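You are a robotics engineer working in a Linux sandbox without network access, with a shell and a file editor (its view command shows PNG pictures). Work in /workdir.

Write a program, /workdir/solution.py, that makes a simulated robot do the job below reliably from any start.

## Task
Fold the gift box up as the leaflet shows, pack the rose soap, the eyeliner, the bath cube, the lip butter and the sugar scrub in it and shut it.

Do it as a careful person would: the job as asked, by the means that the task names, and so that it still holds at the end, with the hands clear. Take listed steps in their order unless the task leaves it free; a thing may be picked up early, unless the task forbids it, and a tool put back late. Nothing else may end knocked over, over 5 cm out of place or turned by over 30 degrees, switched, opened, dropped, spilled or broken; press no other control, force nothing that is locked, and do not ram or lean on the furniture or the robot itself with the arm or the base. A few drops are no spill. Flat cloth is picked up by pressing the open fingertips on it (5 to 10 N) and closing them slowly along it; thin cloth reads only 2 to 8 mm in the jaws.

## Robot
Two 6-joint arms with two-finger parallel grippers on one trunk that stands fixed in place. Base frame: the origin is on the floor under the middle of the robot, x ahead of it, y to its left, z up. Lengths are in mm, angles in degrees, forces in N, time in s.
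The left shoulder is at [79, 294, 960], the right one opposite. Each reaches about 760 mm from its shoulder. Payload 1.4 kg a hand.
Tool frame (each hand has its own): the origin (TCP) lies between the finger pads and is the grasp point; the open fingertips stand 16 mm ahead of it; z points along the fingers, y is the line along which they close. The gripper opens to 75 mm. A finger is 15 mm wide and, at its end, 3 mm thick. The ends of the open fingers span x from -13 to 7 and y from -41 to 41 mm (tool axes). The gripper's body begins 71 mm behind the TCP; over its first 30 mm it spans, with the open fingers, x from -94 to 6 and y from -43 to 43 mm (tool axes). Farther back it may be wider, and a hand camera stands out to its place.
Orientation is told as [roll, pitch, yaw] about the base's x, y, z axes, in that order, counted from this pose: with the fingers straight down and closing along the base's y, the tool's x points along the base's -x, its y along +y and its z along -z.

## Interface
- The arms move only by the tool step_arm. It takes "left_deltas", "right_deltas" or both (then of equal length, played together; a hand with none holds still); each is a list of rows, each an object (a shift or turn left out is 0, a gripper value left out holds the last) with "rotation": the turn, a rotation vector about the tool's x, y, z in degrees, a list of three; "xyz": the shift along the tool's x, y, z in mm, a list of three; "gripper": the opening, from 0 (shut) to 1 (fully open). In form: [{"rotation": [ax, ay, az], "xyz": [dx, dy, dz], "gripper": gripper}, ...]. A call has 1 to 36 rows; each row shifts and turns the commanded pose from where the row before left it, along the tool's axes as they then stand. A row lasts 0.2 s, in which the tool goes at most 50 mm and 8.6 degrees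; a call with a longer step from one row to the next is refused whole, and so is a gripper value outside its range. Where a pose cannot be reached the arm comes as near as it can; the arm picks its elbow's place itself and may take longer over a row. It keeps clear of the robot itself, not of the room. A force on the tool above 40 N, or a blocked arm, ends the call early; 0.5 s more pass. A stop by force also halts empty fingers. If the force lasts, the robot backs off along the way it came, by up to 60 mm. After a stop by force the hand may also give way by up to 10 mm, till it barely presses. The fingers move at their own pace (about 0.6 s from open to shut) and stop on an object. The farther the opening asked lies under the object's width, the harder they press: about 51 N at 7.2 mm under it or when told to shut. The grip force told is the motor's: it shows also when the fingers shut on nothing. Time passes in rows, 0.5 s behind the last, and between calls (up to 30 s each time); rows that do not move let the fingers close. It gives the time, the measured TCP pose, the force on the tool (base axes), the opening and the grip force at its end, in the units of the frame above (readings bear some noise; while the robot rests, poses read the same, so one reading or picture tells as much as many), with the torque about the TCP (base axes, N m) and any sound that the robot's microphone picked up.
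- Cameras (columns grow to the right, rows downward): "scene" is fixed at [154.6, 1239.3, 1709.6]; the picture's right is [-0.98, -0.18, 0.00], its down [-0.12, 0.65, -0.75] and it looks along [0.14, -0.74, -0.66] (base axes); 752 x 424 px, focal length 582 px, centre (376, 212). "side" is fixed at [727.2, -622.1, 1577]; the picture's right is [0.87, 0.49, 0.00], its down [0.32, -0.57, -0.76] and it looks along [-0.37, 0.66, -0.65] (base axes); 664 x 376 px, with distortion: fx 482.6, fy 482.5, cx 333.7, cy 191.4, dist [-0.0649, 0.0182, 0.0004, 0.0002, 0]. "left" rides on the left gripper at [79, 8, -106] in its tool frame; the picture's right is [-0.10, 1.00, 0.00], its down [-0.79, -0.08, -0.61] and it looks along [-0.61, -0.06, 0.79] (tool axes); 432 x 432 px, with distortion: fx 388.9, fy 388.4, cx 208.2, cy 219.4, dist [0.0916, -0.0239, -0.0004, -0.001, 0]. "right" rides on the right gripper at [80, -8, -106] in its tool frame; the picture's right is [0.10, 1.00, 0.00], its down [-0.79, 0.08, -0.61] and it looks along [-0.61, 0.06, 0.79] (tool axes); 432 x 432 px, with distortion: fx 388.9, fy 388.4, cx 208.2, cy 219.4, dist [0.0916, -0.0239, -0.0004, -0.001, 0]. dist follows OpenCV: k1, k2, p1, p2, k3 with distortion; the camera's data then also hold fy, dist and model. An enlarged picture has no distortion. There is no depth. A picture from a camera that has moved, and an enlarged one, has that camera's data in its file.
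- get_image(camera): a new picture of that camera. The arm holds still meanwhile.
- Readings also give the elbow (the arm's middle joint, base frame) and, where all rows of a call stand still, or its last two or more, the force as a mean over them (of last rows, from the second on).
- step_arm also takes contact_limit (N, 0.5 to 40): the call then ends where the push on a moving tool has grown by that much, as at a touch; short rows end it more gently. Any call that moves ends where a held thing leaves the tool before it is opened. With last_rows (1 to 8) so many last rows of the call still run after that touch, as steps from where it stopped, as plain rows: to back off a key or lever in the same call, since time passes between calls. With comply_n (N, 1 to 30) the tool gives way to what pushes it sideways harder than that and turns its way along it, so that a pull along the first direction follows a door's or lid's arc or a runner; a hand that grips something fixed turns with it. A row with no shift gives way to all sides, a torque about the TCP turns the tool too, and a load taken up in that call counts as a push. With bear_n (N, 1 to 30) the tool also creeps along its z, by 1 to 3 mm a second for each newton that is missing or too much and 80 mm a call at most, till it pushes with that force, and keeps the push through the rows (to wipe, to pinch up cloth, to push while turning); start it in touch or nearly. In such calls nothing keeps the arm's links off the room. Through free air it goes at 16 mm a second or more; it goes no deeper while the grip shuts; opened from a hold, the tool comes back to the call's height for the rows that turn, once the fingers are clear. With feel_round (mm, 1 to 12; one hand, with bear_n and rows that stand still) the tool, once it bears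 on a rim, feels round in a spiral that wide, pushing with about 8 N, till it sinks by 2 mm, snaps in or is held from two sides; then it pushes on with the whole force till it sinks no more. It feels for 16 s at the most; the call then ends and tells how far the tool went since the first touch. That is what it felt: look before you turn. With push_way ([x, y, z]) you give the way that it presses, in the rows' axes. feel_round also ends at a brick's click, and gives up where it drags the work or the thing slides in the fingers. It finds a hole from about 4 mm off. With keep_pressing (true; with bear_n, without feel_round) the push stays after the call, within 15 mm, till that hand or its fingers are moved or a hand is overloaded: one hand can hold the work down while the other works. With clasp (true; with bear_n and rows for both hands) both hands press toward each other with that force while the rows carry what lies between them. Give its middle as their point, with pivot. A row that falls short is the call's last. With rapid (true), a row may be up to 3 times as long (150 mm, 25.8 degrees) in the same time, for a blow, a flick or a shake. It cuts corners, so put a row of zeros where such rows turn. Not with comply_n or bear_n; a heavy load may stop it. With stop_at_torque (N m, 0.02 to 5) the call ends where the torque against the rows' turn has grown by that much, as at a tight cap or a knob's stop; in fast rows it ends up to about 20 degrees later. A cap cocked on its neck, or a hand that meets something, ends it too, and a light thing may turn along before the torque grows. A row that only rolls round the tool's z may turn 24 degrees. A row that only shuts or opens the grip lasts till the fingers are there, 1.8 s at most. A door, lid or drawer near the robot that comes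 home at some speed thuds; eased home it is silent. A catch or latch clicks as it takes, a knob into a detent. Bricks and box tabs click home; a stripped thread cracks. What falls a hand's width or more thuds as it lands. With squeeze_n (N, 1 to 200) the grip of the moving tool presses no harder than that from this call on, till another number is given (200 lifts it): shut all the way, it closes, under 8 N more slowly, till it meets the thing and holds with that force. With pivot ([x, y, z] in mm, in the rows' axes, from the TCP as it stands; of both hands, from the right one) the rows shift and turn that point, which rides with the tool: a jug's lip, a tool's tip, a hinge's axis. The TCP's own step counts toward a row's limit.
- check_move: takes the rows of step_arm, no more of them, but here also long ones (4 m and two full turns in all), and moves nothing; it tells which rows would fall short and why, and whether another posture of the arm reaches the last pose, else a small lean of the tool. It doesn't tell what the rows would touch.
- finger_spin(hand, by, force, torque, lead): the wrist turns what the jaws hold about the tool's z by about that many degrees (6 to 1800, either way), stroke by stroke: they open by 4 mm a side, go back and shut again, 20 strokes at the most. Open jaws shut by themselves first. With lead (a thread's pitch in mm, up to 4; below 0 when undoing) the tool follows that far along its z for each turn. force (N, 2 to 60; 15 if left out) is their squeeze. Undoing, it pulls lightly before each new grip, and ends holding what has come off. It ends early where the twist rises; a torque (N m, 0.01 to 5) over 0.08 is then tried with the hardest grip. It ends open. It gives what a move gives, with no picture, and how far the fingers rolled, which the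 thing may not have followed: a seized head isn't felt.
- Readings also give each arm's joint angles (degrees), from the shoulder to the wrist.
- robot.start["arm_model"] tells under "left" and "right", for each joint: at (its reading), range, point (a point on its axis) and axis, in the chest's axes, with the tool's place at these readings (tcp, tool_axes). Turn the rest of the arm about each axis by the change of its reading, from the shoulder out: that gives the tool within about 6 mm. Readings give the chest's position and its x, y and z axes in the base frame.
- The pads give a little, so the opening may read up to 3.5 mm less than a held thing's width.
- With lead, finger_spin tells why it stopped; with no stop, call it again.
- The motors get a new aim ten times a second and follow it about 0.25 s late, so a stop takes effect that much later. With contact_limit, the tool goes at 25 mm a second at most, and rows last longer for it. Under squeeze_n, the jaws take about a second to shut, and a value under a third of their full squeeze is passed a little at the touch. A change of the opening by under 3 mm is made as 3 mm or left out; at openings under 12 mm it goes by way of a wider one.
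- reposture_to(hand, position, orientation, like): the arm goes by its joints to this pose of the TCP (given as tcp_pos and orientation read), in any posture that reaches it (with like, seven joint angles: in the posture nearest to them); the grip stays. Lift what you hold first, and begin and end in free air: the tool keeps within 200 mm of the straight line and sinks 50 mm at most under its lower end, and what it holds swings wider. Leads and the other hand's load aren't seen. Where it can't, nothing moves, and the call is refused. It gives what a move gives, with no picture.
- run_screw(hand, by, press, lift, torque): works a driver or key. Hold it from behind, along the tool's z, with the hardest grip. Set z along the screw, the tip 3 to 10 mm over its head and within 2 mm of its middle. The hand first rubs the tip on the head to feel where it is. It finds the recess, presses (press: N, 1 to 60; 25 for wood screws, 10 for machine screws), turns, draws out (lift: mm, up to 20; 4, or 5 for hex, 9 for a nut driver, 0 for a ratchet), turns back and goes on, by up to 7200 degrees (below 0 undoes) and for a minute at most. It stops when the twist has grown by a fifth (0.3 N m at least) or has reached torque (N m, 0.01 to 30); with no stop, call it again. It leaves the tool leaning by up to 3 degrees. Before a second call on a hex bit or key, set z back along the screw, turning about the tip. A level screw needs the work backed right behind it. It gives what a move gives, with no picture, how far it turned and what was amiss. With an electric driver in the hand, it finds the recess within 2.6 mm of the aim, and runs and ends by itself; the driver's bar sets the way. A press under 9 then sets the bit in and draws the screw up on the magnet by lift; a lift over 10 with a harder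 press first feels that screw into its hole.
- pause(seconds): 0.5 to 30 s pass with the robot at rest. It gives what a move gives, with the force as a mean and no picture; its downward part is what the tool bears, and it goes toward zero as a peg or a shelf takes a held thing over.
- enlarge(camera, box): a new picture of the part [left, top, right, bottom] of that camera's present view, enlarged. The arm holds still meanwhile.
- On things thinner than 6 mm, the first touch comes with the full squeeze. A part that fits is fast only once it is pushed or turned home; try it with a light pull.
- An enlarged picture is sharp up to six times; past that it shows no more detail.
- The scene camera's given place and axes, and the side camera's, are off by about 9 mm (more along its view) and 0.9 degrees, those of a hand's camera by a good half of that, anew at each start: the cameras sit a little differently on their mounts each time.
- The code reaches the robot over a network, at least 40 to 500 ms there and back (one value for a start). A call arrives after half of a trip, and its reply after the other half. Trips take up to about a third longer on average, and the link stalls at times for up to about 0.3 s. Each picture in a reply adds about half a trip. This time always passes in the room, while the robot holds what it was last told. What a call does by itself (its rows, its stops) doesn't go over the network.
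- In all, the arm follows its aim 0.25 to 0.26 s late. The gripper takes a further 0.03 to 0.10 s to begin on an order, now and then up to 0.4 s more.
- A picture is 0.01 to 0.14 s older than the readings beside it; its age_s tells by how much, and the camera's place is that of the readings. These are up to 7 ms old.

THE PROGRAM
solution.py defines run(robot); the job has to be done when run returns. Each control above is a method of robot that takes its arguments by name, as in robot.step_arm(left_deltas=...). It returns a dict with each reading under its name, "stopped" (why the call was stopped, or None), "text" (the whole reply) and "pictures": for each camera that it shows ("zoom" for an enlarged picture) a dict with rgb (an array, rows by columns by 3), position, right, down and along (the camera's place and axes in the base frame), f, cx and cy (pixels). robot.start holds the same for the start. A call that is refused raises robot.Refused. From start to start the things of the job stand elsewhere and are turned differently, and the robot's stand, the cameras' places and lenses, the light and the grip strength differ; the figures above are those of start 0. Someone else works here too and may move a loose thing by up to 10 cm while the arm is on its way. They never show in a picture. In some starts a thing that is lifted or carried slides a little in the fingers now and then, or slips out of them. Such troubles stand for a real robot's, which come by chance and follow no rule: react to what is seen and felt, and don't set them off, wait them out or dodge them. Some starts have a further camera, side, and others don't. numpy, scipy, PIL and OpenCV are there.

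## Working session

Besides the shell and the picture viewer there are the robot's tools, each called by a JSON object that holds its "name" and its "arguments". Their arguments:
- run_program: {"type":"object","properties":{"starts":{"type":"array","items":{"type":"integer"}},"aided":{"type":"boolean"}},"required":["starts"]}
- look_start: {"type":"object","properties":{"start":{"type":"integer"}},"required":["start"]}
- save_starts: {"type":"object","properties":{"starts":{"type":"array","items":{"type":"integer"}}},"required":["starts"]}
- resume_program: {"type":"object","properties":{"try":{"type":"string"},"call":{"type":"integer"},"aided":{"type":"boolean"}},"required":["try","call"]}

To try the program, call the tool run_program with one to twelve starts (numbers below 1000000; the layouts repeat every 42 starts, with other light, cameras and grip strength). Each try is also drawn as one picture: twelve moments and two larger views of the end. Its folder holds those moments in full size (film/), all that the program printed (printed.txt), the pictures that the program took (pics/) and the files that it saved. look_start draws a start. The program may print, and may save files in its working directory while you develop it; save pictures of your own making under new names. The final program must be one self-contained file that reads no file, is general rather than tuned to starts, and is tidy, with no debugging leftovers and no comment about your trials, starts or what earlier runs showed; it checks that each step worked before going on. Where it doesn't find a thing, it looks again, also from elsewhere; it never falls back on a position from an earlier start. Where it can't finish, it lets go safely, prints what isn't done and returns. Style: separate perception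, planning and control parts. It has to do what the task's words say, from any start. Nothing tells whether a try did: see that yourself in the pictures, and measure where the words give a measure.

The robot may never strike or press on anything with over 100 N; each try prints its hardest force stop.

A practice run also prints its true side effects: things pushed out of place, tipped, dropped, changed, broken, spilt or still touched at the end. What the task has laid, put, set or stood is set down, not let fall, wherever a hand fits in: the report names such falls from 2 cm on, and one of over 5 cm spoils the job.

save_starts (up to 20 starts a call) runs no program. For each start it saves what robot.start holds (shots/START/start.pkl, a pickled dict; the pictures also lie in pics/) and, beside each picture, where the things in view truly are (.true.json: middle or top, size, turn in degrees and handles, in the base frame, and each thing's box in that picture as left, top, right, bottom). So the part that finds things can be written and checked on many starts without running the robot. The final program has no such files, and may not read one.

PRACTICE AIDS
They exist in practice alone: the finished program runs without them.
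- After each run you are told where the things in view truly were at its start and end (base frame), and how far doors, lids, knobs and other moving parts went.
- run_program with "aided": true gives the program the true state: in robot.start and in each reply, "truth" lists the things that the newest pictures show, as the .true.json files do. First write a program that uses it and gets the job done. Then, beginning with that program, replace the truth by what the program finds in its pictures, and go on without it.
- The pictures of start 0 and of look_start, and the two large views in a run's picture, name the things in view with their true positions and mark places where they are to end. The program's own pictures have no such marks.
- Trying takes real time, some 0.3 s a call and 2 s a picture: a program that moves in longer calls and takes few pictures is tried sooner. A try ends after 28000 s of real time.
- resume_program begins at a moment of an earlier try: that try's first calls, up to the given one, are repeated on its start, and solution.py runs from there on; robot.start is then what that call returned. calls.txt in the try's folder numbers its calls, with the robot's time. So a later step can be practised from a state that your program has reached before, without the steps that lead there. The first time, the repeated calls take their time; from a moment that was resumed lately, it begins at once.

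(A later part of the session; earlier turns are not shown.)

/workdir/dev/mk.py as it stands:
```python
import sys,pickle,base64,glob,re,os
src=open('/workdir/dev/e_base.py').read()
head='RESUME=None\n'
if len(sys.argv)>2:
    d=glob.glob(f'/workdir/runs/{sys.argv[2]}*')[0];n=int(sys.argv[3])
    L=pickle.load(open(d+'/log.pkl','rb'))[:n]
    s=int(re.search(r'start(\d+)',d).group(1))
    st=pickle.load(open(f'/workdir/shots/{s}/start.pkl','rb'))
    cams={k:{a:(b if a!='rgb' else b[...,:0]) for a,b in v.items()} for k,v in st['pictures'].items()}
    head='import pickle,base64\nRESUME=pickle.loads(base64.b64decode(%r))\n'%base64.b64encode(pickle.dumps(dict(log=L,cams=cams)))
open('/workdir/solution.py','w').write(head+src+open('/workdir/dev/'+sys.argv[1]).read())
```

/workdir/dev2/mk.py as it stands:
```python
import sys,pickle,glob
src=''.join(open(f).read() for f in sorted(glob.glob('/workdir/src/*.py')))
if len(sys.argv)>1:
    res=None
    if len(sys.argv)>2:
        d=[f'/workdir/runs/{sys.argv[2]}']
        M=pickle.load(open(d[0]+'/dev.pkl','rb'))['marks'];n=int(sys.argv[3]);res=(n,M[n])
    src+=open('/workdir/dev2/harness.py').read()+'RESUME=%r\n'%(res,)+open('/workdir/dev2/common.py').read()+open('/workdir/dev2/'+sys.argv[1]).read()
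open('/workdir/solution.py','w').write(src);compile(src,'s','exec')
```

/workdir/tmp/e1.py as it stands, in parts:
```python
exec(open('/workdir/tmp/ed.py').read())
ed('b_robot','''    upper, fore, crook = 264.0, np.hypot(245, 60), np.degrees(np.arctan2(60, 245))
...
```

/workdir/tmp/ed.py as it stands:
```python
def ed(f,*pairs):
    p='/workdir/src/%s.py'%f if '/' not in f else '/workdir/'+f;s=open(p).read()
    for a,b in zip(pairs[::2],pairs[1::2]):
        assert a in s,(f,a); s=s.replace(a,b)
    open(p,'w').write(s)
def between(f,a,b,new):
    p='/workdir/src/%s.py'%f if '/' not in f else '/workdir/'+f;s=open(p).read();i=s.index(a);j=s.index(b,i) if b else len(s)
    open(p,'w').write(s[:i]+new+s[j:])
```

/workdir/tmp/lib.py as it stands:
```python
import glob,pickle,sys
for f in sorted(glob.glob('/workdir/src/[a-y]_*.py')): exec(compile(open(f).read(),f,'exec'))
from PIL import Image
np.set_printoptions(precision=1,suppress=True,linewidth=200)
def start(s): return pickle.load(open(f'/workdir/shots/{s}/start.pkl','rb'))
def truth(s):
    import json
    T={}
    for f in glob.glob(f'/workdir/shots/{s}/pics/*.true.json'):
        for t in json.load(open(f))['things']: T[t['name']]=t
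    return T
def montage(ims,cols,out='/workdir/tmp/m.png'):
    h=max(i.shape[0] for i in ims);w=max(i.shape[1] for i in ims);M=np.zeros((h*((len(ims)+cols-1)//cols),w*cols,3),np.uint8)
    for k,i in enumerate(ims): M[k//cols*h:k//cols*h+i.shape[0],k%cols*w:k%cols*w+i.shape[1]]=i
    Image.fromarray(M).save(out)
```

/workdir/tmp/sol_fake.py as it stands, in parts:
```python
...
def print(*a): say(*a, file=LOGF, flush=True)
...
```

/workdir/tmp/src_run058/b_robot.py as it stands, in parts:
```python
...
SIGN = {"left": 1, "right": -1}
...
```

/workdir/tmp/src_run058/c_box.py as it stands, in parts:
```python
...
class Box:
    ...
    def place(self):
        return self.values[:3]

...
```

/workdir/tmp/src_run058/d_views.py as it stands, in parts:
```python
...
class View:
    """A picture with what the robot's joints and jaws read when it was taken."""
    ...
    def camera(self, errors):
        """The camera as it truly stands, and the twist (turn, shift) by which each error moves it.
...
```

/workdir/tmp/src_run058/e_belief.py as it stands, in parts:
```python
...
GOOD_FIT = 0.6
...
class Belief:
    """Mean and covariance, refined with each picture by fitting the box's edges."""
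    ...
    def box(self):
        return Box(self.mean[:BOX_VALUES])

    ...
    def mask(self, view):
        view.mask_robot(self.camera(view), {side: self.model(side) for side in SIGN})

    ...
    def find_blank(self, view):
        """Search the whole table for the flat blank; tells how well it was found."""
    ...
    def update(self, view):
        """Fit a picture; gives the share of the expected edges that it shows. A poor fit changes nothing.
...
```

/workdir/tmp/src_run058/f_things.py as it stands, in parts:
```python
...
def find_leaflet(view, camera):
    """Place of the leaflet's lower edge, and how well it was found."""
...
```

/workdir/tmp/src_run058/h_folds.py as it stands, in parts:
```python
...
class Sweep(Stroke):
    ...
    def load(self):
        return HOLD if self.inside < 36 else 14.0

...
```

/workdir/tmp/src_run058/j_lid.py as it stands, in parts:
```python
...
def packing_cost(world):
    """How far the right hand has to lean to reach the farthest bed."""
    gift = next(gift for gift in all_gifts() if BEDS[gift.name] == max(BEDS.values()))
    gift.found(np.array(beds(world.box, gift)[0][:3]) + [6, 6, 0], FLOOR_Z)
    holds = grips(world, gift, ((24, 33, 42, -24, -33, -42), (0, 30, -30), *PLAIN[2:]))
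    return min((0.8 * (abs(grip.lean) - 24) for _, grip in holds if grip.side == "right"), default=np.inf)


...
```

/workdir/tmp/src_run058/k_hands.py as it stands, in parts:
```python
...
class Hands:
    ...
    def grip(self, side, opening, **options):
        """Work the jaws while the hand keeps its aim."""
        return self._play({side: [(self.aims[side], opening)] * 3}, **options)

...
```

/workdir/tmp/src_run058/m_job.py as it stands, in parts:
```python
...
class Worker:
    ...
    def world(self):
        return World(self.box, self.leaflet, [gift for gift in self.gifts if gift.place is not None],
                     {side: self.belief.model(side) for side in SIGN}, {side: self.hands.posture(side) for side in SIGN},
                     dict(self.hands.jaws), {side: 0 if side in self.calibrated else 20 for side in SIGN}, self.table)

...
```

View /workdir/tmp/m.png

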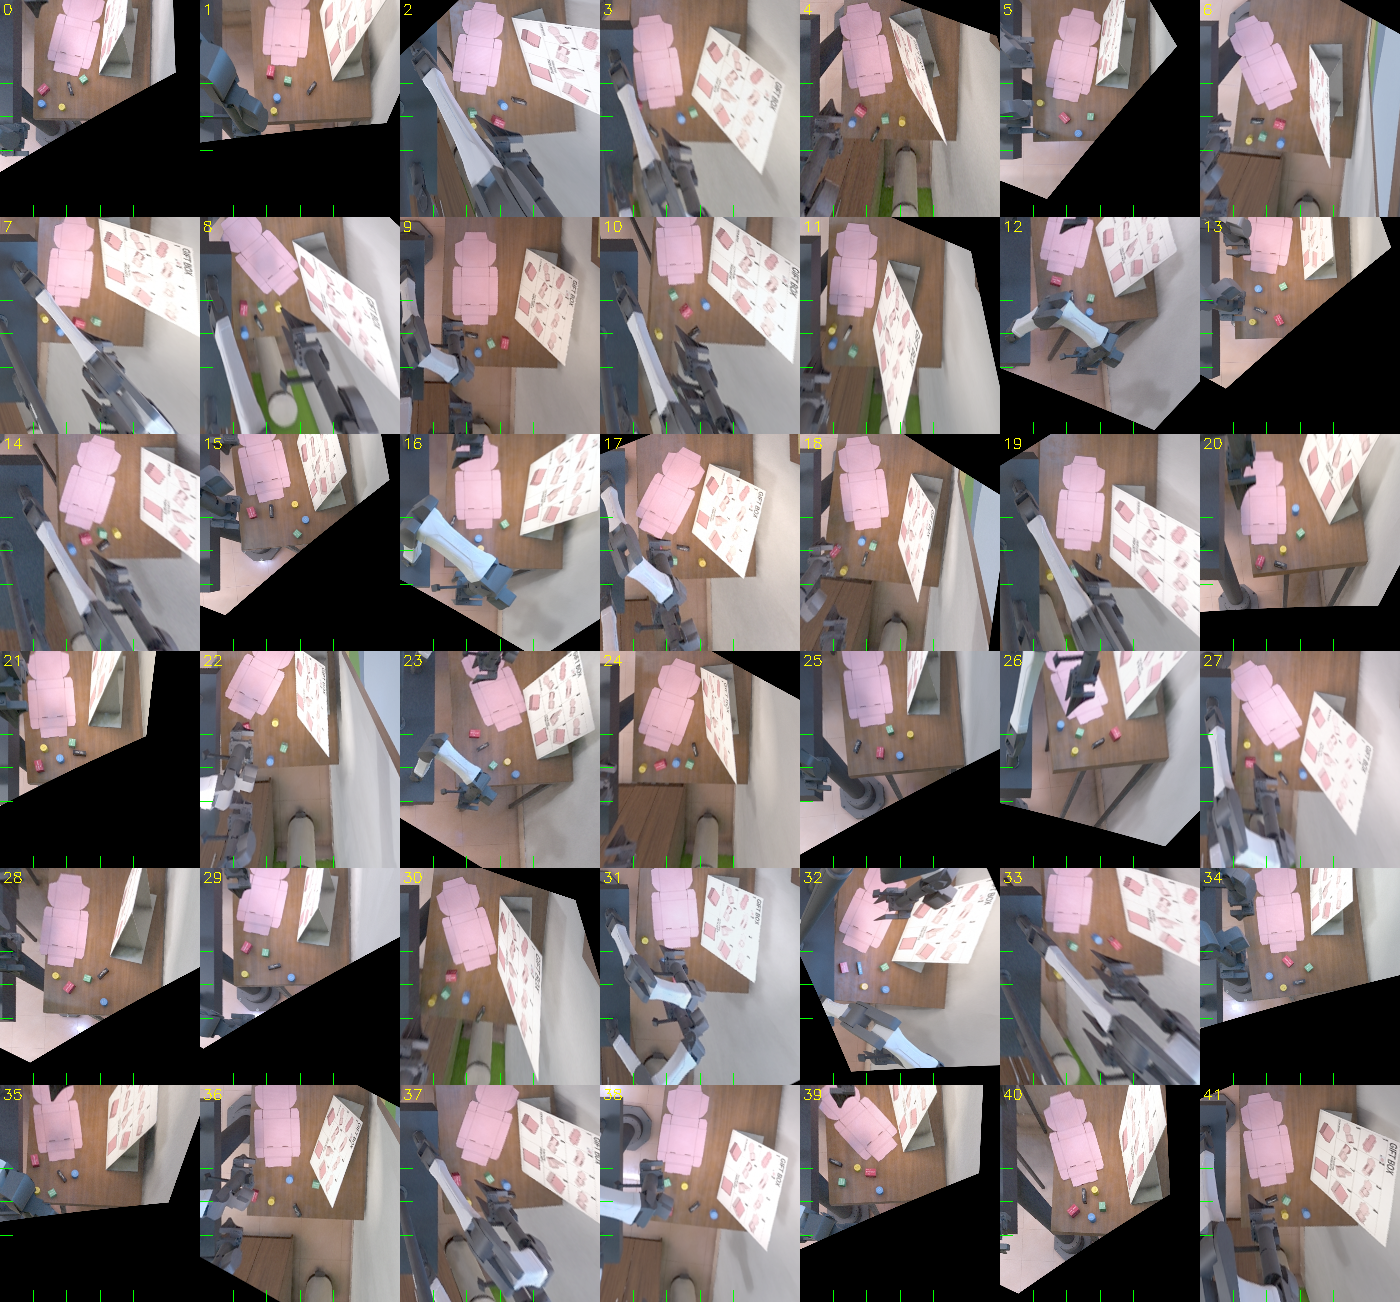

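```bash
cd /workdir && python3 - <<'E'
exec(open('tmp/ed.py').read())
ed('j_lid','''"""How far the right hand has to lean to reach the farthest bed."""''','''"""How far the right hand has to lean to reach the farthest bed; it costs more if gifts have to be passed to the left one."""''',
'''    return min((0.8 * (abs(grip.lean) - 24) for _, grip in holds if grip.side == "right"), default=np.inf)''',
'''    passing = {"right": 0, "left": 50 + 0.2 * abs(world.box.place[1] - 90)}
    return min((0.8 * (abs(grip.lean) - 24) + passing[grip.side] for _, grip in holds), default=np.inf)''')
E
echo 'run = whole(TASKS[:6])' > dev2/r2.py; python3 dev2/mk.py r2.py 058_start85 623 && time python3 tmp/fake.py 1 q; grep "SLIDE\|CARRY\|TROUBLE\|END\|Trace" tmp/log1.txt | cut -c1-120
```

```text
CARRY 657 rose soap right 90 30 [ 540 -150   80] [467 123  10]
CARRY 673 bath cube right 90 42 [ 636 -133   17] [528 133  10]
CARRY 689 lip butter right 180 30 [ 440 -168    0] [473  76  10]
CARRY 706 sugar scrub left 30 30 [458 -90   0] [531  87  -4]
CARRY 721 eyeliner right 90 45 [661 -25  53] [420 -90 113]
CARRY 738 eyeliner left 270 15 [420 -90 113] [509  45 190]
END t1564 505,83,10 
real	2m34.332s
user	2m34.410s
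sys	0m0.104s
```

```bash
cd /workdir && python3 - <<'E'
exec(open('tmp/ed.py').read())
ed('j_lid','''    passing = {"right": 0, "left": 50 + 0.2 * abs(world.box.place[1] - 90)}
''','','passing[grip.side]','50 * (grip.side == "left")')
E
grep -B7 -A5 "STOP 99 " runs/058_start85/log.txt | cut -c1-170; grep -B7 -A5 "STOP 114 " runs/058_start121/log.txt | cut -c1-170; grep -B7 -A6 "STOP 112 " runs/058_start108/log.txt | cut -c1-170; cat src/h_folds.py
```

```text
  look #93 left 1.00 [-4.9  7.3  1. ] 
SEEN n2 500,315,-5 ls=18
  mark 93
PLAN 93 0s Pry ls a18 in3 top30 lean0 K2.5
  look #95 left 1.00 [-4.7  6.9  1. ] 
  move #96 t179 l [-109.3  -36.3   11.1] tilt-3.0 F [0 0 1] w61.1/61 g0 | 505,308,-6 ls=18
  touch #98 t181 l [-107.4  -40.     3.9] tilt-2.7 F [ 0 -1 12] w60.8/61 g0 | 505,308,-6 ls=18
  STOP 99 stopped in row 3 (left hand): the force on the tool passed its limit at 40 N (the readings []
  insist #99 t184 l [-109.5  -39.5    3.4] tilt-2.9 F [ 1 -1  5] w47.7/48 g5 | 503,308,-6 ls=19
  insist #100 t187 l [-113.9  -41.8   71.5] tilt-1.4 F [ 3  0 -1] w74.7/75 g0 | 506,309,-6 ls=18
  look #101 scene 1.00 [-5.5  6.3  0.9] 
  look #103 left 0.98 [-5.9  7.2  1. ] 
SEEN n2 500,316,-5 ls=18
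SEEN n2 479,238,-18 ls=28
  mark 106
PLAN 106 0s Pry ls a28 in3 top30 lean0 K2.6
  look #108 left 1.00 [-3.1  3.4  0.3] 
  move #109 t205 l [-103.7  -34.1   13.5] tilt-3.2 F [0 0 2] w57.1/57 g0 | 483,235,-19 ls=28
  touch #112 t208 l [-106.   -41.4    3. ] tilt-3.1 F [-1  2 14] w57.1/57 g0 | 483,235,-19 ls=28
  insist #113 t213 l [-108.8  -39.8    2.2] tilt-2.4 F [-2  1 27] w44.1/32 g11 | 479,236,-19 ls=30
  STOP 114 stopped in row 6 (left hand): the force on the tool passed its limit at 40 N (the readings []
  insist #114 t214 l [-107.6  -41.3    9.9] tilt12.5 F [4 1 9] w41.5/42 g13 | 479,236,-19 ls=47
  insist #115 t217 l [-110.5  -39.7   69.2] tilt-2.7 F [ 2 -1  0] w74.5/75 g0 | 481,235,-19 ls=29
  look #116 scene 1.00 [-2.5  3.2  0.2] 
  look #118 left 1.00 [-2.6  3.3  0.2] 
SEEN n2 478,238,-18 ls=29
  look #106 right 0.99 [ 0.9 -2.6 -0.2] 
SEEN n2 367,120,-21 rs=83
  mark 106
PLAN 106 0s Pry ls a-0 in3 top35 lean-15 K2.7
  look #108 left 0.85 [ 1.  -2.7 -0.2] 
  move #109 t226 l [-107.6    5.1   13.8] tilt-3.1 F [-1 -1  0] w62.7/63 g0 | 367,123,-21 rs=82
  touch #111 t228 l [-111.     7.5    4.1] tilt-2.6 F [-1 -4 11] w62.7/63 g0 | 367,123,-21 rs=82
  STOP 112 None ["left hand out of reach, approached as far as the arm can: row 2 (row 2: the arm would meet the robot's body; short by 13.0 mm and 4.0 degrees)"]
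   trunk [23.5 19.8 19.8 22.5] sphere [ -76.  -26. -103.] 5 aim [ 50.   29.2 134.1  23.7  92.3 -55.1]
  insist #112 t229 l [-112.6    4.4    2.9] tilt-1.8 F [ 3  0 14] w62.3/62 g0 | 367,123,-21 rs=82
  STOP 113 stopped in row 6 (left hand): the arm was blocked (hand on something outside); the command []
  insist #113 t231 l [-114.1    6.7    5.1] tilt-1.5 F [1 2 1] w74.9/75 g0 | 369,123,-21 rs=82
  look #114 scene 0.99 [ 1.2 -2.9  0.2] 
  look #116 right 0.94 [ 1.  -2.1  0.2] 


# ======================================================================================
# Planning: folding with one hand
# ======================================================================================
# A crease keeps about two thirds of what it is bent beyond 15 degrees, so each flap is bent well past upright.

HOLD = 21.0
HOVER = 72.0


def rest_angle(peak):
    return max(0.65 * (peak - 15), 0.0)


@dataclass(frozen=True)
class Flap:
    """A flap that one hand can fold: the panel it hangs on, its creases, and spots on its crease and edge."""
    parent: str
    creases: tuple
    hinge: tuple
    edge: tuple
    spots: tuple
    peak: float

    def section(self, box, spot=0.0):
        """Point on the crease, outward direction, length and angle of the flap at a spot along it."""
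        outward = flat(PANELS[self.creases[0]].outward)
        along = spot * np.abs(cross(outward, UP))[:2]
        hinge, edge = box.on(self.parent, *(self.hinge + along)), box.on(self.creases[-1], *(self.edge + along))
        outward, chord = box.axes @ outward, edge - hinge
        return hinge + UP * CARD / 2, outward, np.linalg.norm(chord), np.degrees(np.arctan2(chord[2], chord @ outward))

    def angle(self, box):
        return self.section(box)[3]


FLAPS = {"inner": Flap("front", ("top", "inner"), (0, -139.5), (0, -197.4), (0, -12, 12), 150),
         "tuck": Flap("lid", ("tuck",), (0, 302.4), (0, 347.3), (0, -25, 25), 112)}
for _name, _sign in (("right", 1), ("left", -1)):
    FLAPS[_name + " side"] = Flap("base", (_name + " side",), (81.5 * _sign, 0), (134.6 * _sign, 0), (0, -40, 40), 148)
    FLAPS[_name + " wing"] = Flap("lid", (_name + " wing",), (76.8 * _sign, 237), (122.2 * _sign, 237), (0, -25, 25), 150)


@dataclass(frozen=True, eq=False)
class Stroke:
    """One hand bends a flap: the inner finger holds the card down, the outer one carries the flap's edge up.

    The hand tilts, as far as `top`, about the inner fingertip, which stands `inside` the crease.
    """
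    side: str
    flap: Flap
    spot: float
    hinge: np.ndarray
    outward: np.ndarray
    length: float
    angle: float
    top: float
    lean: float
    flip: int

    def renewed(self, box):
        hinge, outward, _, _ = self.flap.section(box, self.spot)
        return replace(self, hinge=hinge, outward=outward)

    def at(self, tilt, width, load=0.0):
        contact = np.array([7 * np.sign(self.lean), -self.flip * (width / 2 + 2.5), 0])
        anchor = self.hinge - self.outward * (self.inside + 2.5)
        return Step(Pose.placing(contact, anchor, hand_axes(self.outward, tilt, self.lean, self.flip)), width, -load * UP, contact)

    @property
    def hover(self):
        return self.start.shifted(UP * HOVER)

    def press(self):
        return self.start.pressing(-7 * UP).line(self.start.pressing(-self.load * UP), 2)

    def release(self):
        opened = self.at(self.last_tilt, JAWS)
        return (self.steps()[-1].line(opened.pressing(-7 * UP), 4) + [opened]
                + opened.line(self.at(self.last_tilt / 2, JAWS).shifted(UP * HOVER / 2), 4) + [replace(self.hover, opening=JAWS)])

    def key_steps(self):
        return [self.at(self.top + 4, self.start.opening, self.load), self.start.pressing(-self.load * UP), self.at(self.top, JAWS), self.hover]

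    def room(self, world):
        return world.room(self.side, self.key_steps(), (self.flap.parent, *self.flap.creases))


class Pry(Stroke):
    """The stroke for a flap that lies low: its edge is squeezed toward the crease and sticks to the outer pad."""
    inside, load, squeeze, best_top, seconds = 3.0, HOLD, 14.0, 50, 0

    @property
    def outcome(self):
        return self.angle + 14, 12

    @property
    def span(self):
        return self.inside + self.length * cosd(self.angle)

    @property
    def first_tilt(self):
        """The tilt at which the inner fingertip is on the card and the outer one on the table."""
        return -np.degrees(CARD / (self.span + 7))

    @property
    def last_tilt(self):
        return self.top

    @property
    def start(self):
        return self.at(self.first_tilt, self.span + 7)

    @property
    def peak(self):
        return self.angle + self.top

    def squeezed(self, tilt, width):
        return replace(self.at(tilt, width, HOLD), opening=self.span - 18)

    def press(self):
        return super().press() + [self.squeezed(self.first_tilt, self.span + slack) for slack in (7, 0)]

    def steps(self):
        gripped = self.press()[-1]
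        seated = replace(gripped, contact=gripped.contact * [1, -1, 1])
        way = gripped.line(seated, 2) + seated.line(gripped, 2) if self.angle < 4 else []
        return way + [self.squeezed(tilt, self.span - 2) for tilt in (0, 4, 8, 13, *np.linspace(18, self.top, int(self.top / 7)))]


class Sweep(Stroke):
    """The stroke for a flap that stands half up: the outer finger sweeps it over toward the inner one."""

    @property
    def squeeze(self):
        return 17.0 if self.flap.peak > 100 else 6.0

    @property
    def seconds(self):
        return 5 if self.peak > 139 else 2 if self.flap.peak < 100 else 0

    @property
    def outcome(self):
        return (83, 4) if self.flap.peak < 100 else (max(rest_angle(self.peak) - 3, self.angle), 12)

    @property
    def load(self):
        return HOLD if self.inside < 36 else 14.0

    @property
    def best_top(self):
        return 25 if self.flap.peak < 100 else 45 if self.inside < 36 else 35

    @property
    def inside(self):
        return min(JAWS - 7 - self.length * cosd(self.angle), self.length + 4, 52)

    @property
    def last_tilt(self):
        return self.bends()[-1][0]

    @property
    def start(self):
        return self.at(0, JAWS)

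    @property
    def peak(self):
        return self.flap.peak if self.inside * sind(self.top) > 16 else min(self.flap.peak, 92 + self.top)

    def width(self, tilt, angle):
        """The jaws' width at which the outer finger holds the flap at an angle."""
        if angle - tilt <= 90:
            return self.inside * cosd(tilt) + self.length * cosd(angle - tilt) + 1.5 * sind(angle - tilt) - 3 * sind(tilt)
        return (self.inside * sind(angle) + 1.5) / sind(angle - tilt)

    def bends(self):
        """Tilt of the hand and angle of the flap along the stroke; at first the flap's edge sticks to the pad."""
        tilts = np.linspace(0, self.top, int(self.top / 4) + 2)
        carried = tilts + np.degrees(np.arcsin(np.minimum(sind(self.angle) + self.inside * sind(tilts) / self.length, 0.8)))
        way = [(tilt, max(angle, self.angle)) for tilt, angle in zip(tilts, carried) if angle < self.peak]
        radius = 0.72 * self.length
        for angle in np.linspace(way[-1][1], self.peak, int((self.peak - way[-1][1]) / 5) + 2)[1:]:
            tilt = np.degrees(np.arctan2(radius * sind(angle), self.inside + radius * cosd(angle)))
            way.append((min(self.top, tilt) if angle > 130 else self.top, angle))
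        return way

    def steps(self):
        way = []
        for tilt, angle in self.bends():
            over = np.clip((angle - 100) / 40, 0, 1)
            step = self.at(tilt, self.width(tilt, angle), self.load + over * (HOLD + 2 - self.load))
            way.append(replace(step, opening=max(step.opening - 8 - 8 * over, 0)))
        return self.start.pressing(-self.load * UP).line(way[0], 3) + way[1:]


def plan_stroke(world, flap, misses=0, side="left"):
    """The stroke that bends a flap well, in a posture in which the arm is not too stiff to dose its push.

    The more strokes have missed, the more a good posture is worth, and each time another spot is preferred.
    """
    best, kind = Plan(), Pry if flap.angle(world.box) < 30 - min(misses, 3) else Sweep
    worth, preferred = 2**min(misses, 3), flap.spots[misses % len(flap.spots)]
    for lean, spot, flip in itertools.product((0, 15, -15, 30), flap.spots, (1, -1)):
        stroke = kind(side, flap, spot, *flap.section(world.box, spot), 0, lean, flip)
        if joint_room(world.models[side].posture(stroke.start.pose)) < 3:
            continue
        cost = (0.4 * worth * abs(lean) + 0.04 * abs(spot - preferred)
                + (12 if kind is Pry else 6) * max(world.stiffness(side, stroke.start) - 1.8, 0))
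        for top in range(stroke.best_top, 20, -5):
            if cost >= best.cost:
                break
            stroke = replace(stroke, top=top)
            room = stroke.room(world.alone(side))
            if room > 0 and cost + 0.3 * max(10 - room, 0) < best.cost:
                best = Plan(cost + 0.3 * max(10 - room, 0), (stroke,))
            cost += 5 * worth
    return best
```

{"name": "save_starts", "arguments": {"starts": [504,505,506,507,508,509,510,511,512,513,514,515,516,517,518,519,520,521,522,523]}}

```text
shots/504: start.pkl, pics/000_scene.true.json, pics/000_right.true.json, pics/000_left.true.json, pics/000_side.true.json
shots/505: start.pkl, pics/000_scene.true.json, pics/000_right.true.json, pics/000_left.true.json, pics/000_side.true.json
shots/506: start.pkl, pics/000_scene.true.json, pics/000_right.true.json, pics/000_left.true.json, pics/000_side.true.json
shots/507: start.pkl, pics/000_scene.true.json, pics/000_right.true.json, pics/000_left.true.json, pics/000_side.true.json
shots/508: start.pkl, pics/000_scene.true.json, pics/000_right.true.json, pics/000_left.true.json, pics/000_side.true.json
shots/509: start.pkl, pics/000_scene.true.json, pics/000_right.true.json, pics/000_left.true.json, pics/000_side.true.json
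shots/510: start.pkl, pics/000_scene.true.json, pics/000_right.true.json, pics/000_left.true.json, pics/000_side.true.json
shots/511: start.pkl, pics/000_scene.true.json, pics/000_right.true.json, pics/000_left.true.json, pics/000_side.true.json
shots/512: start.pkl, pics/000_scene.true.json, pics/000_right.true.json, pics/000_left.true.json, pics/000_side.true.json
shots/513: start.pkl, pics/000_scene.true.json, pics/000_right.true.json, pics/000_left.true.json, pics/000_side.true.json
shots/514: start.pkl, pics/000_scene.true.json, pics/000_right.true.json, pics/000_left.true.json, pics/000_side.true.json
shots/515: start.pkl, pics/000_scene.true.json, pics/000_right.true.json, pics/000_left.true.json, pics/000_side.true.json
shots/516: start.pkl, pics/000_scene.true.json, pics/000_right.true.json, pics/000_left.true.json, pics/000_side.true.json
shots/517: start.pkl, pics/000_scene.true.json, pics/000_right.true.json, pics/000_left.true.json, pics/000_side.true.json
shots/518: start.pkl, pics/000_scene.true.json, pics/000_right.true.json, pics/000_left.true.json, pics/000_side.true.json
shots/519: start.pkl, pics/000_scene.true.json, pics/000_right.true.json, pics/000_left.true.json, pics/000_side.true.json
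shots/520: start.pkl, pics/000_scene.true.json, pics/000_right.true.json, pics/000_left.true.json, pics/000_side.true.json
shots/521: start.pkl, pics/000_scene.true.json, pics/000_right.true.json, pics/000_left.true.json, pics/000_side.true.json
shots/522: start.pkl, pics/000_scene.true.json, pics/000_right.true.json, pics/000_left.true.json, pics/000_side.true.json
shots/523: start.pkl, pics/000_scene.true.json, pics/000_right.true.json, pics/000_left.true.json, pics/000_side.true.json
```

{"name": "save_starts", "arguments": {"starts": [524,525,526,527,528,529,530,531,532,533,534,535,536,537,538,539,540,541,542,543]}}

```text
shots/524: start.pkl, pics/000_scene.true.json, pics/000_right.true.json, pics/000_left.true.json, pics/000_side.true.json
shots/525: start.pkl, pics/000_scene.true.json, pics/000_right.true.json, pics/000_left.true.json, pics/000_side.true.json
shots/526: start.pkl, pics/000_scene.true.json, pics/000_right.true.json, pics/000_left.true.json, pics/000_side.true.json
shots/527: start.pkl, pics/000_scene.true.json, pics/000_right.true.json, pics/000_left.true.json, pics/000_side.true.json
shots/528: start.pkl, pics/000_scene.true.json, pics/000_right.true.json, pics/000_left.true.json, pics/000_side.true.json
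shots/529: start.pkl, pics/000_scene.true.json, pics/000_right.true.json, pics/000_left.true.json, pics/000_side.true.json
shots/530: start.pkl, pics/000_scene.true.json, pics/000_right.true.json, pics/000_left.true.json, pics/000_side.true.json
shots/531: start.pkl, pics/000_scene.true.json, pics/000_right.true.json, pics/000_left.true.json, pics/000_side.true.json
shots/532: start.pkl, pics/000_scene.true.json, pics/000_right.true.json, pics/000_left.true.json, pics/000_side.true.json
shots/533: start.pkl, pics/000_scene.true.json, pics/000_right.true.json, pics/000_left.true.json, pics/000_side.true.json
shots/534: start.pkl, pics/000_scene.true.json, pics/000_right.true.json, pics/000_left.true.json, pics/000_side.true.json
shots/535: start.pkl, pics/000_scene.true.json, pics/000_right.true.json, pics/000_left.true.json, pics/000_side.true.json
shots/536: start.pkl, pics/000_scene.true.json, pics/000_right.true.json, pics/000_left.true.json, pics/000_side.true.json
shots/537: start.pkl, pics/000_scene.true.json, pics/000_right.true.json, pics/000_left.true.json, pics/000_side.true.json
shots/538: start.pkl, pics/000_scene.true.json, pics/000_right.true.json, pics/000_left.true.json, pics/000_side.true.json
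shots/539: start.pkl, pics/000_scene.true.json, pics/000_right.true.json, pics/000_left.true.json, pics/000_side.true.json
shots/540: start.pkl, pics/000_scene.true.json, pics/000_right.true.json, pics/000_left.true.json, pics/000_side.true.json
shots/541: start.pkl, pics/000_scene.true.json, pics/000_right.true.json, pics/000_left.true.json, pics/000_side.true.json
shots/542: start.pkl, pics/000_scene.true.json, pics/000_right.true.json, pics/000_left.true.json, pics/000_side.true.json
shots/543: start.pkl, pics/000_scene.true.json, pics/000_right.true.json, pics/000_left.true.json, pics/000_side.true.json
```

```bash
cd /workdir && cat > tmp/t109.py <<'E'
exec(open('/workdir/tmp/lib.py').read())
import json,glob
from multiprocessing import Pool
def one(s):
    st=pickle.load(open(f'/workdir/shots/{s}/start.pkl','rb'));B=Belief();T={}
    for f in glob.glob(f'/workdir/shots/{s}/pics/*.true.json'):
        for t in json.load(open(f))['things']: T[t['name']]=t
    P={h:np.delete(np.array(st[h+'_joint angles'],float),2) for h in SIGN};V={n:View(n,p,P,dict(left=75,right=75)) for n,p in st['pictures'].items()}
    v=V['scene'];B.mask(v);L=find_leaflet(v,B.camera(v));res=[]
    for n in ('scene','left','right'):
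        a=B.find_blank(V[n]);b=B.update(V[n]) if a>.1 else 0;res.append('%.2f/%.2f'%(a,b))
        if b>GOOD_FIT: break
    g=T.get('gift box');e=B.box.place-[*g['centre'][:2],g['yaw']] if g else np.zeros(3)
    return L,res,e,v.told.position
if __name__=='__main__':
    S=list(map(int,sys.argv[1:]));p=Pool(2);A=p.map(one,S);Z=p.map(one,[s%42 for s in S])
    for s,a,z in zip(S,A,Z): print(s,s%42,'cam',(a[3]-z[3]).astype(int),'leaf %.2f/%.2f'%(a[0][1],z[0][1]),(a[0][0]-z[0][0]).astype(int),*a[1],a[2].astype(int))
E
time python3 tmp/t109.py $(seq 504 543)
```

```text
504 0 cam [-215   46 -150] leaf 0.64/0.69 [-9 16  0] 0.55/0.98 [-2 16  0]
505 1 cam [  448 -1757    46] leaf 0.71/0.71 [14  6  4] 0.55/0.81 [ -3 -15   0]
506 2 cam [291  81  30] leaf 0.61/0.61 [ -5 -27  -7] 0.59/0.92 [22 -4 -1]
507 3 cam [  5 -20  28] leaf 0.51/0.90 [  1 -51   1] 0.59/0.90 [-8 -8  0]
508 4 cam [ 729 -254  197] leaf 0.57/0.85 [14  9  2] 0.66/0.83 [21  1  0]
509 5 cam [ 12 -22  19] leaf 0.99/0.66 [21  9  2] 0.67/0.90 [ 4 -6  0]
510 6 cam [-179   -9  -81] leaf 0.81/0.65 [-12   9   2] 0.62/0.85 [-3 -3  0]
511 7 cam [  89 -105  157] leaf 0.76/0.68 [19 14 -1] 0.65/0.95 [-2 -5  0]
512 8 cam [ 534  -22 -114] leaf 0.73/0.87 [58 14  2] 0.60/0.87 [11 -6  0]
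513 9 cam [  62  163 -137] leaf 0.68/0.77 [ 13 -14   1] 0.67/0.92 [0 9 0]
514 10 cam [-231 -144  164] leaf 0.76/0.53 [-5 28  3] 0.51/0.98 [-9  8  0]
515 11 cam [560 -39  65] leaf 0.66/0.51 [-56  17  -1] 0.54/0.88 [-1  0  0]
516 12 cam [ -304 -1482   -93] leaf 0.72/0.77 [-18  30   3] 0.43/0.90 [0 9 0]
517 13 cam [-370 -374  241] leaf 0.61/0.71 [17 17  0] 0.63/1.00 [0 4 0]
518 14 cam [ -156 -1706    82] leaf 0.66/0.74 [ 45 -14   5] 0.37/0.80 [  4 -11   0]
519 15 cam [  108 -1523   468] leaf 0.51/0.89 [24 21  7] 0.32/0.81 [-10   4   0]
520 16 cam [-156  102 -156] leaf 0.63/0.72 [36 -2 -3] 0.67/0.97 [-4 -1  0]
521 17 cam [ -589 -1391   440] leaf 0.29/0.81 [-31 -30   5] 0.21/0.86 [-20 -14   0]
522 18 cam [ 52 208 330] leaf 0.98/0.36 [-49  77   7] 0.67/0.88 [1 0 0]
523 19 cam [-351   11  -15] leaf 0.69/0.87 [  6 -13  -3] 0.70/0.93 [-8  1  0]
524 20 cam [ 445  269 -173] leaf 0.72/0.46 [-17  -9   0] 0.38/0.88 [ -4 -22   0]
525 21 cam [ 96 -25  90] leaf 0.43/0.51 [ 25 -25  -7] 0.59/0.90 [-14  -3  -1]
526 22 cam [  52  200 -182] leaf 0.45/0.70 [  7 -16  -2] 0.55/0.99 [-4  6  0]
527 23 cam [ 346 -277 -191] leaf 0.68/0.54 [53  5 -1] 0.63/0.93 [ 5 -7  0]
528 24 cam [ 28 -24  63] leaf 0.90/0.53 [-19  10  -2] 0.38/0.38 0.11/1.00 [1 8 5]
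529 25 cam [  -76 -1322   144] leaf 0.49/0.56 [-19 -30   4] 0.33/0.85 [ -7 -20   0]
530 26 cam [  173 -1431   299] leaf 0.66/0.76 [-18   9   5] 0.52/0.90 [-15  -3   0]
531 27 cam [-111   25  -80] leaf 0.39/0.40 [ -3 -34  -3] 0.49/0.81 [ -3 -12   0]
532 28 cam [ -93   59 -125] leaf 0.52/0.57 [ 12 -20   3] 0.52/0.97 [16  0  1]
533 29 cam [-268  -25 -139] leaf 0.47/0.95 [-4  0  4] 0.50/0.93 [-14  11   0]
534 30 cam [ 740 -365  294] leaf 0.54/0.56 [-21  -5   3] 0.68/0.94 [ 7 13  0]
535 31 cam [-927 -872 -294] leaf 0.18/0.63 [-81 -93 -31] 0.35/0.38 0.22/1.00 [-14   1   1]
536 32 cam [ -39  562 -149] leaf 0.84/0.96 [17 -1  0] 0.65/0.91 [3 9 0]
537 33 cam [ -10 -152  226] leaf 0.80/0.61 [ -6 -12   0] 0.68/0.99 [ 0 -8  0]
538 34 cam [ 80  99 -94] leaf 0.67/0.53 [  3 -12  -4] 0.59/0.90 [-4  2  0]
539 35 cam [ 269  -24 -390] leaf 0.82/0.65 [-14  -2   2] 0.71/0.98 [-7 -9  0]
540 36 cam [-190  -12   12] leaf 0.62/0.57 [14 19  0] 0.61/0.88 [ 6 11  0]
541 37 cam [-31  33 -21] leaf 0.70/0.54 [-17 -36  -1] 0.65/0.99 [-17 -18  -1]
542 38 cam [-122 -257  291] leaf 0.94/0.71 [49  9  1] 0.50/0.83 [12 -8  0]
543 39 cam [  289 -1343   -23] leaf 0.52/0.71 [ 4 -3  2] 0.33/0.94 [ 0 -3  0]
real	0m40.545s
user	1m13.460s
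sys	0m4.373s
```

```bash
cd /workdir && wc -l src/*.py && cat dev2/mk.py && cat dev2/all.py && cat src/f_things.py
```

```text
   206 src/a_geometry.py
   188 src/b_robot.py
   238 src/c_box.py
   214 src/d_views.py
   249 src/e_belief.py
    93 src/f_things.py
   182 src/g_paths.py
   218 src/h_folds.py
   185 src/i_pairs.py
   429 src/j_lid.py
   171 src/k_hands.py
   518 src/m_job.py
  2891 total
import sys,pickle,glob
src=''.join(open(f).read() for f in sorted(glob.glob('/workdir/src/*.py')))
if len(sys.argv)>1:
    res=None
    if len(sys.argv)>2:
        d=[f'/workdir/runs/{sys.argv[2]}']
        M=pickle.load(open(d[0]+'/dev.pkl','rb'))['marks'];n=int(sys.argv[3]);res=(n,M[n])
    src+=open('/workdir/dev2/harness.py').read()+'RESUME=%r\n'%(res,)+open('/workdir/dev2/common.py').read()+open('/workdir/dev2/'+sys.argv[1]).read()
open('/workdir/solution.py','w').write(src);compile(src,'s','exec')
run = whole(TASKS[:2] if RESUME else ())


# ======================================================================================
# Perception: the leaflet and the gifts
# ======================================================================================

def find_leaflet(view, camera):
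    """Place of the leaflet's lower edge, and how well it was found."""
    image = np.log(view.rgb.min(2) + 20)
    place, score = np.array([700.0, 200, 0]), 0
    for inset, reach, step in ((25, (225, 400, 45), (25, 25, 7.5)), (10, (32, 32, 9), (8, 8, 3)), (5, (9, 9, 3), (3, 3, 1))):
        places = grid(place, reach, step)
        scores = outline_scores(view, camera, image, *rim_points(LEAFLET, inset), places, 0.35)
        place, score = places[scores.argmax()], scores.max()
    return place, score


def likeness(view, gift):
    """An image that is about 1 higher on a gift than around it. Black is darker or less red than wood and card."""
    if gift.hues is None:
        return np.log(view.rgb + 10) @ np.float32([-2, 0, 1]) / 0.4
    hue, saturation, value = np.moveaxis(cv2.cvtColor(view.rgb / 255, cv2.COLOR_RGB2HSV), -1, 0)
    half = np.ptp(gift.hues) / 2
    return between(wrap(hue - np.mean(gift.hues)), -half, half, 8) * saturation * value / (value + 0.06) / 0.14


def open_to_view(view, camera, box, leaflet):
    """The pixels that are not hidden by the robot, the leaflet or the raised parts of the box."""
    free = view.free.copy()
    for corners in [put(LEAFLET, leaflet)] + [box.corners([name]) for name in NAMES]:
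        if corners[:, 2].max() > TABLE_Z + 25 and camera.depth(corners).min() > 10:
            corners[:, 2] = np.maximum(corners[:, 2], TABLE_Z + 22)
            cv2.fillConvexPoly(free, cv2.convexHull(camera.project(corners).astype(np.int32)), 0)
    return free


def gift_scores(gift, level, camera, image, free, places, inset):
    """How well the outline of a gift shows at each of some places, on opposite sides alike: at most 1.

    The image holds the likeness and the three colours. Mainly a gift's top shows its colour, as its sides mirror what
    it lies on; where glare hides that colour, any change of colour counts in part.
    """
    top, outward = (put(points, places) for points in gift.rim())
    outward[..., :2] -= places[:, None, :2]
    top[..., 2] = level + gift.size[2]
    outline = top - UP * gift.size[2] * (((top - camera.position) * outward).sum(-1, keepdims=True) < 0)
    outside = camera.project(outline + inset * outward)
    changes = np.array([sample_image(image, camera.project(rim - inset * outward)) for rim in (top, outline)]) - sample_image(image, outside)
    steps = np.maximum(np.tanh(1.5 * changes[..., 0]), 0.6 * np.tanh(3 * np.abs(changes[..., 1:]).max(-1) - 0.3))
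    steps = np.average(steps, 0, (0.85, 0.15) if level > TABLE_Z or gift.hues is None else (0.6, 0.4))
    steps = np.where(camera.shows(outside) & (sample_image(free, outside) > 0.99), steps, 0.3)
    return 0.7 * np.minimum(steps, np.roll(steps, steps.shape[1] // 2, 1)).mean(1) + 0.3 * steps.mean(1)


def lettering(view, camera, gift, place, level):
    """How plainly light letters show on a black gift's top, which tells it from a shadow or a gap: 0 to 1."""
    middle = put(grid((0, 0, level + gift.size[2]), (22, 3, 0), (1, 1, 1)), place)
    tones = np.log(sample_image(view.tone, camera.project(middle)) + 10)
    return np.interp(np.ptp(np.percentile(tones, (30, 95))), (0.1, 0.3), (0, 1))


def find_gift(view, camera, gift, world):
    """Where a gift most likely lies in a picture: how well it shows there, its place and its level.

    It counts in a place's favour if the gift last lay there.
    """
    image = np.dstack([likeness(view, gift), np.log(view.rgb + 10)]).astype(np.float32)
    free, others = open_to_view(view, camera, world.box, world.leaflet), world.without(gift)
    cells = np.stack(np.meshgrid(np.arange(130, 860, 5.0), np.arange(-520, 520, 5.0), [TABLE_Z + 12]), -1)[:, :, 0]
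    pixels = camera.project(cells)
    seen = camera.shows(pixels) * (camera.depth(cells) > 40) * sample_image(free, pixels)
    values = sample_image(cv2.blur(image[..., 0], (5, 5)), pixels)
    near, around = (ndimage.gaussian_filter(values * seen, size) / (ndimage.gaussian_filter(seen, size) + 1e-6)
                    for size in (gift.size[1] / 15, gift.size[1] / 5 + 2))
    blobs = (near - around) * seen
    peaks = (blobs == ndimage.maximum_filter(blobs, 9)) & (blobs > 0.15)
    best = 0.0, None, TABLE_Z
    for cell in cells[peaks][np.argsort(-blobs[peaks])[:4 if gift.hues else 12]]:
        place, level, pixel = flat(cell), world.box.level(cell), camera.depth(cell) / camera.focal[0]
        for inset, reach, step, sweep, turning in ((4, 0.45 * gift.size[0], 4, 90, 10), (2.5, 6, 2, 12, 4), (1.8, 2.1, 0.7, 4, 1)):
            places = grid(place, (reach, reach, 0 if gift.round else sweep), (step, step, turning))
            scores = gift_scores(gift, level, camera, image, free, places, max(inset, 1.6 * pixel))
            weights = np.exp(100 * (scores - scores.max())) * (np.abs(places[:, 2] - places[scores.argmax(), 2]) < 25)
            place = weights @ places / weights.sum()
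            level = world.box.level(place)
            if scores.max() < 0.4:
                break
        score = scores.max() * (1 if gift.hues else 0.65 + 0.35 * lettering(view, camera, gift, place, level))
        if gift.place is not None and np.linalg.norm((place - gift.place)[:2]) < 15:
            score += 0.2
        if score > best[0] and others.beyond_things(flat(place, level + 18)) > 6:
            best = score, place, level
    return best
```

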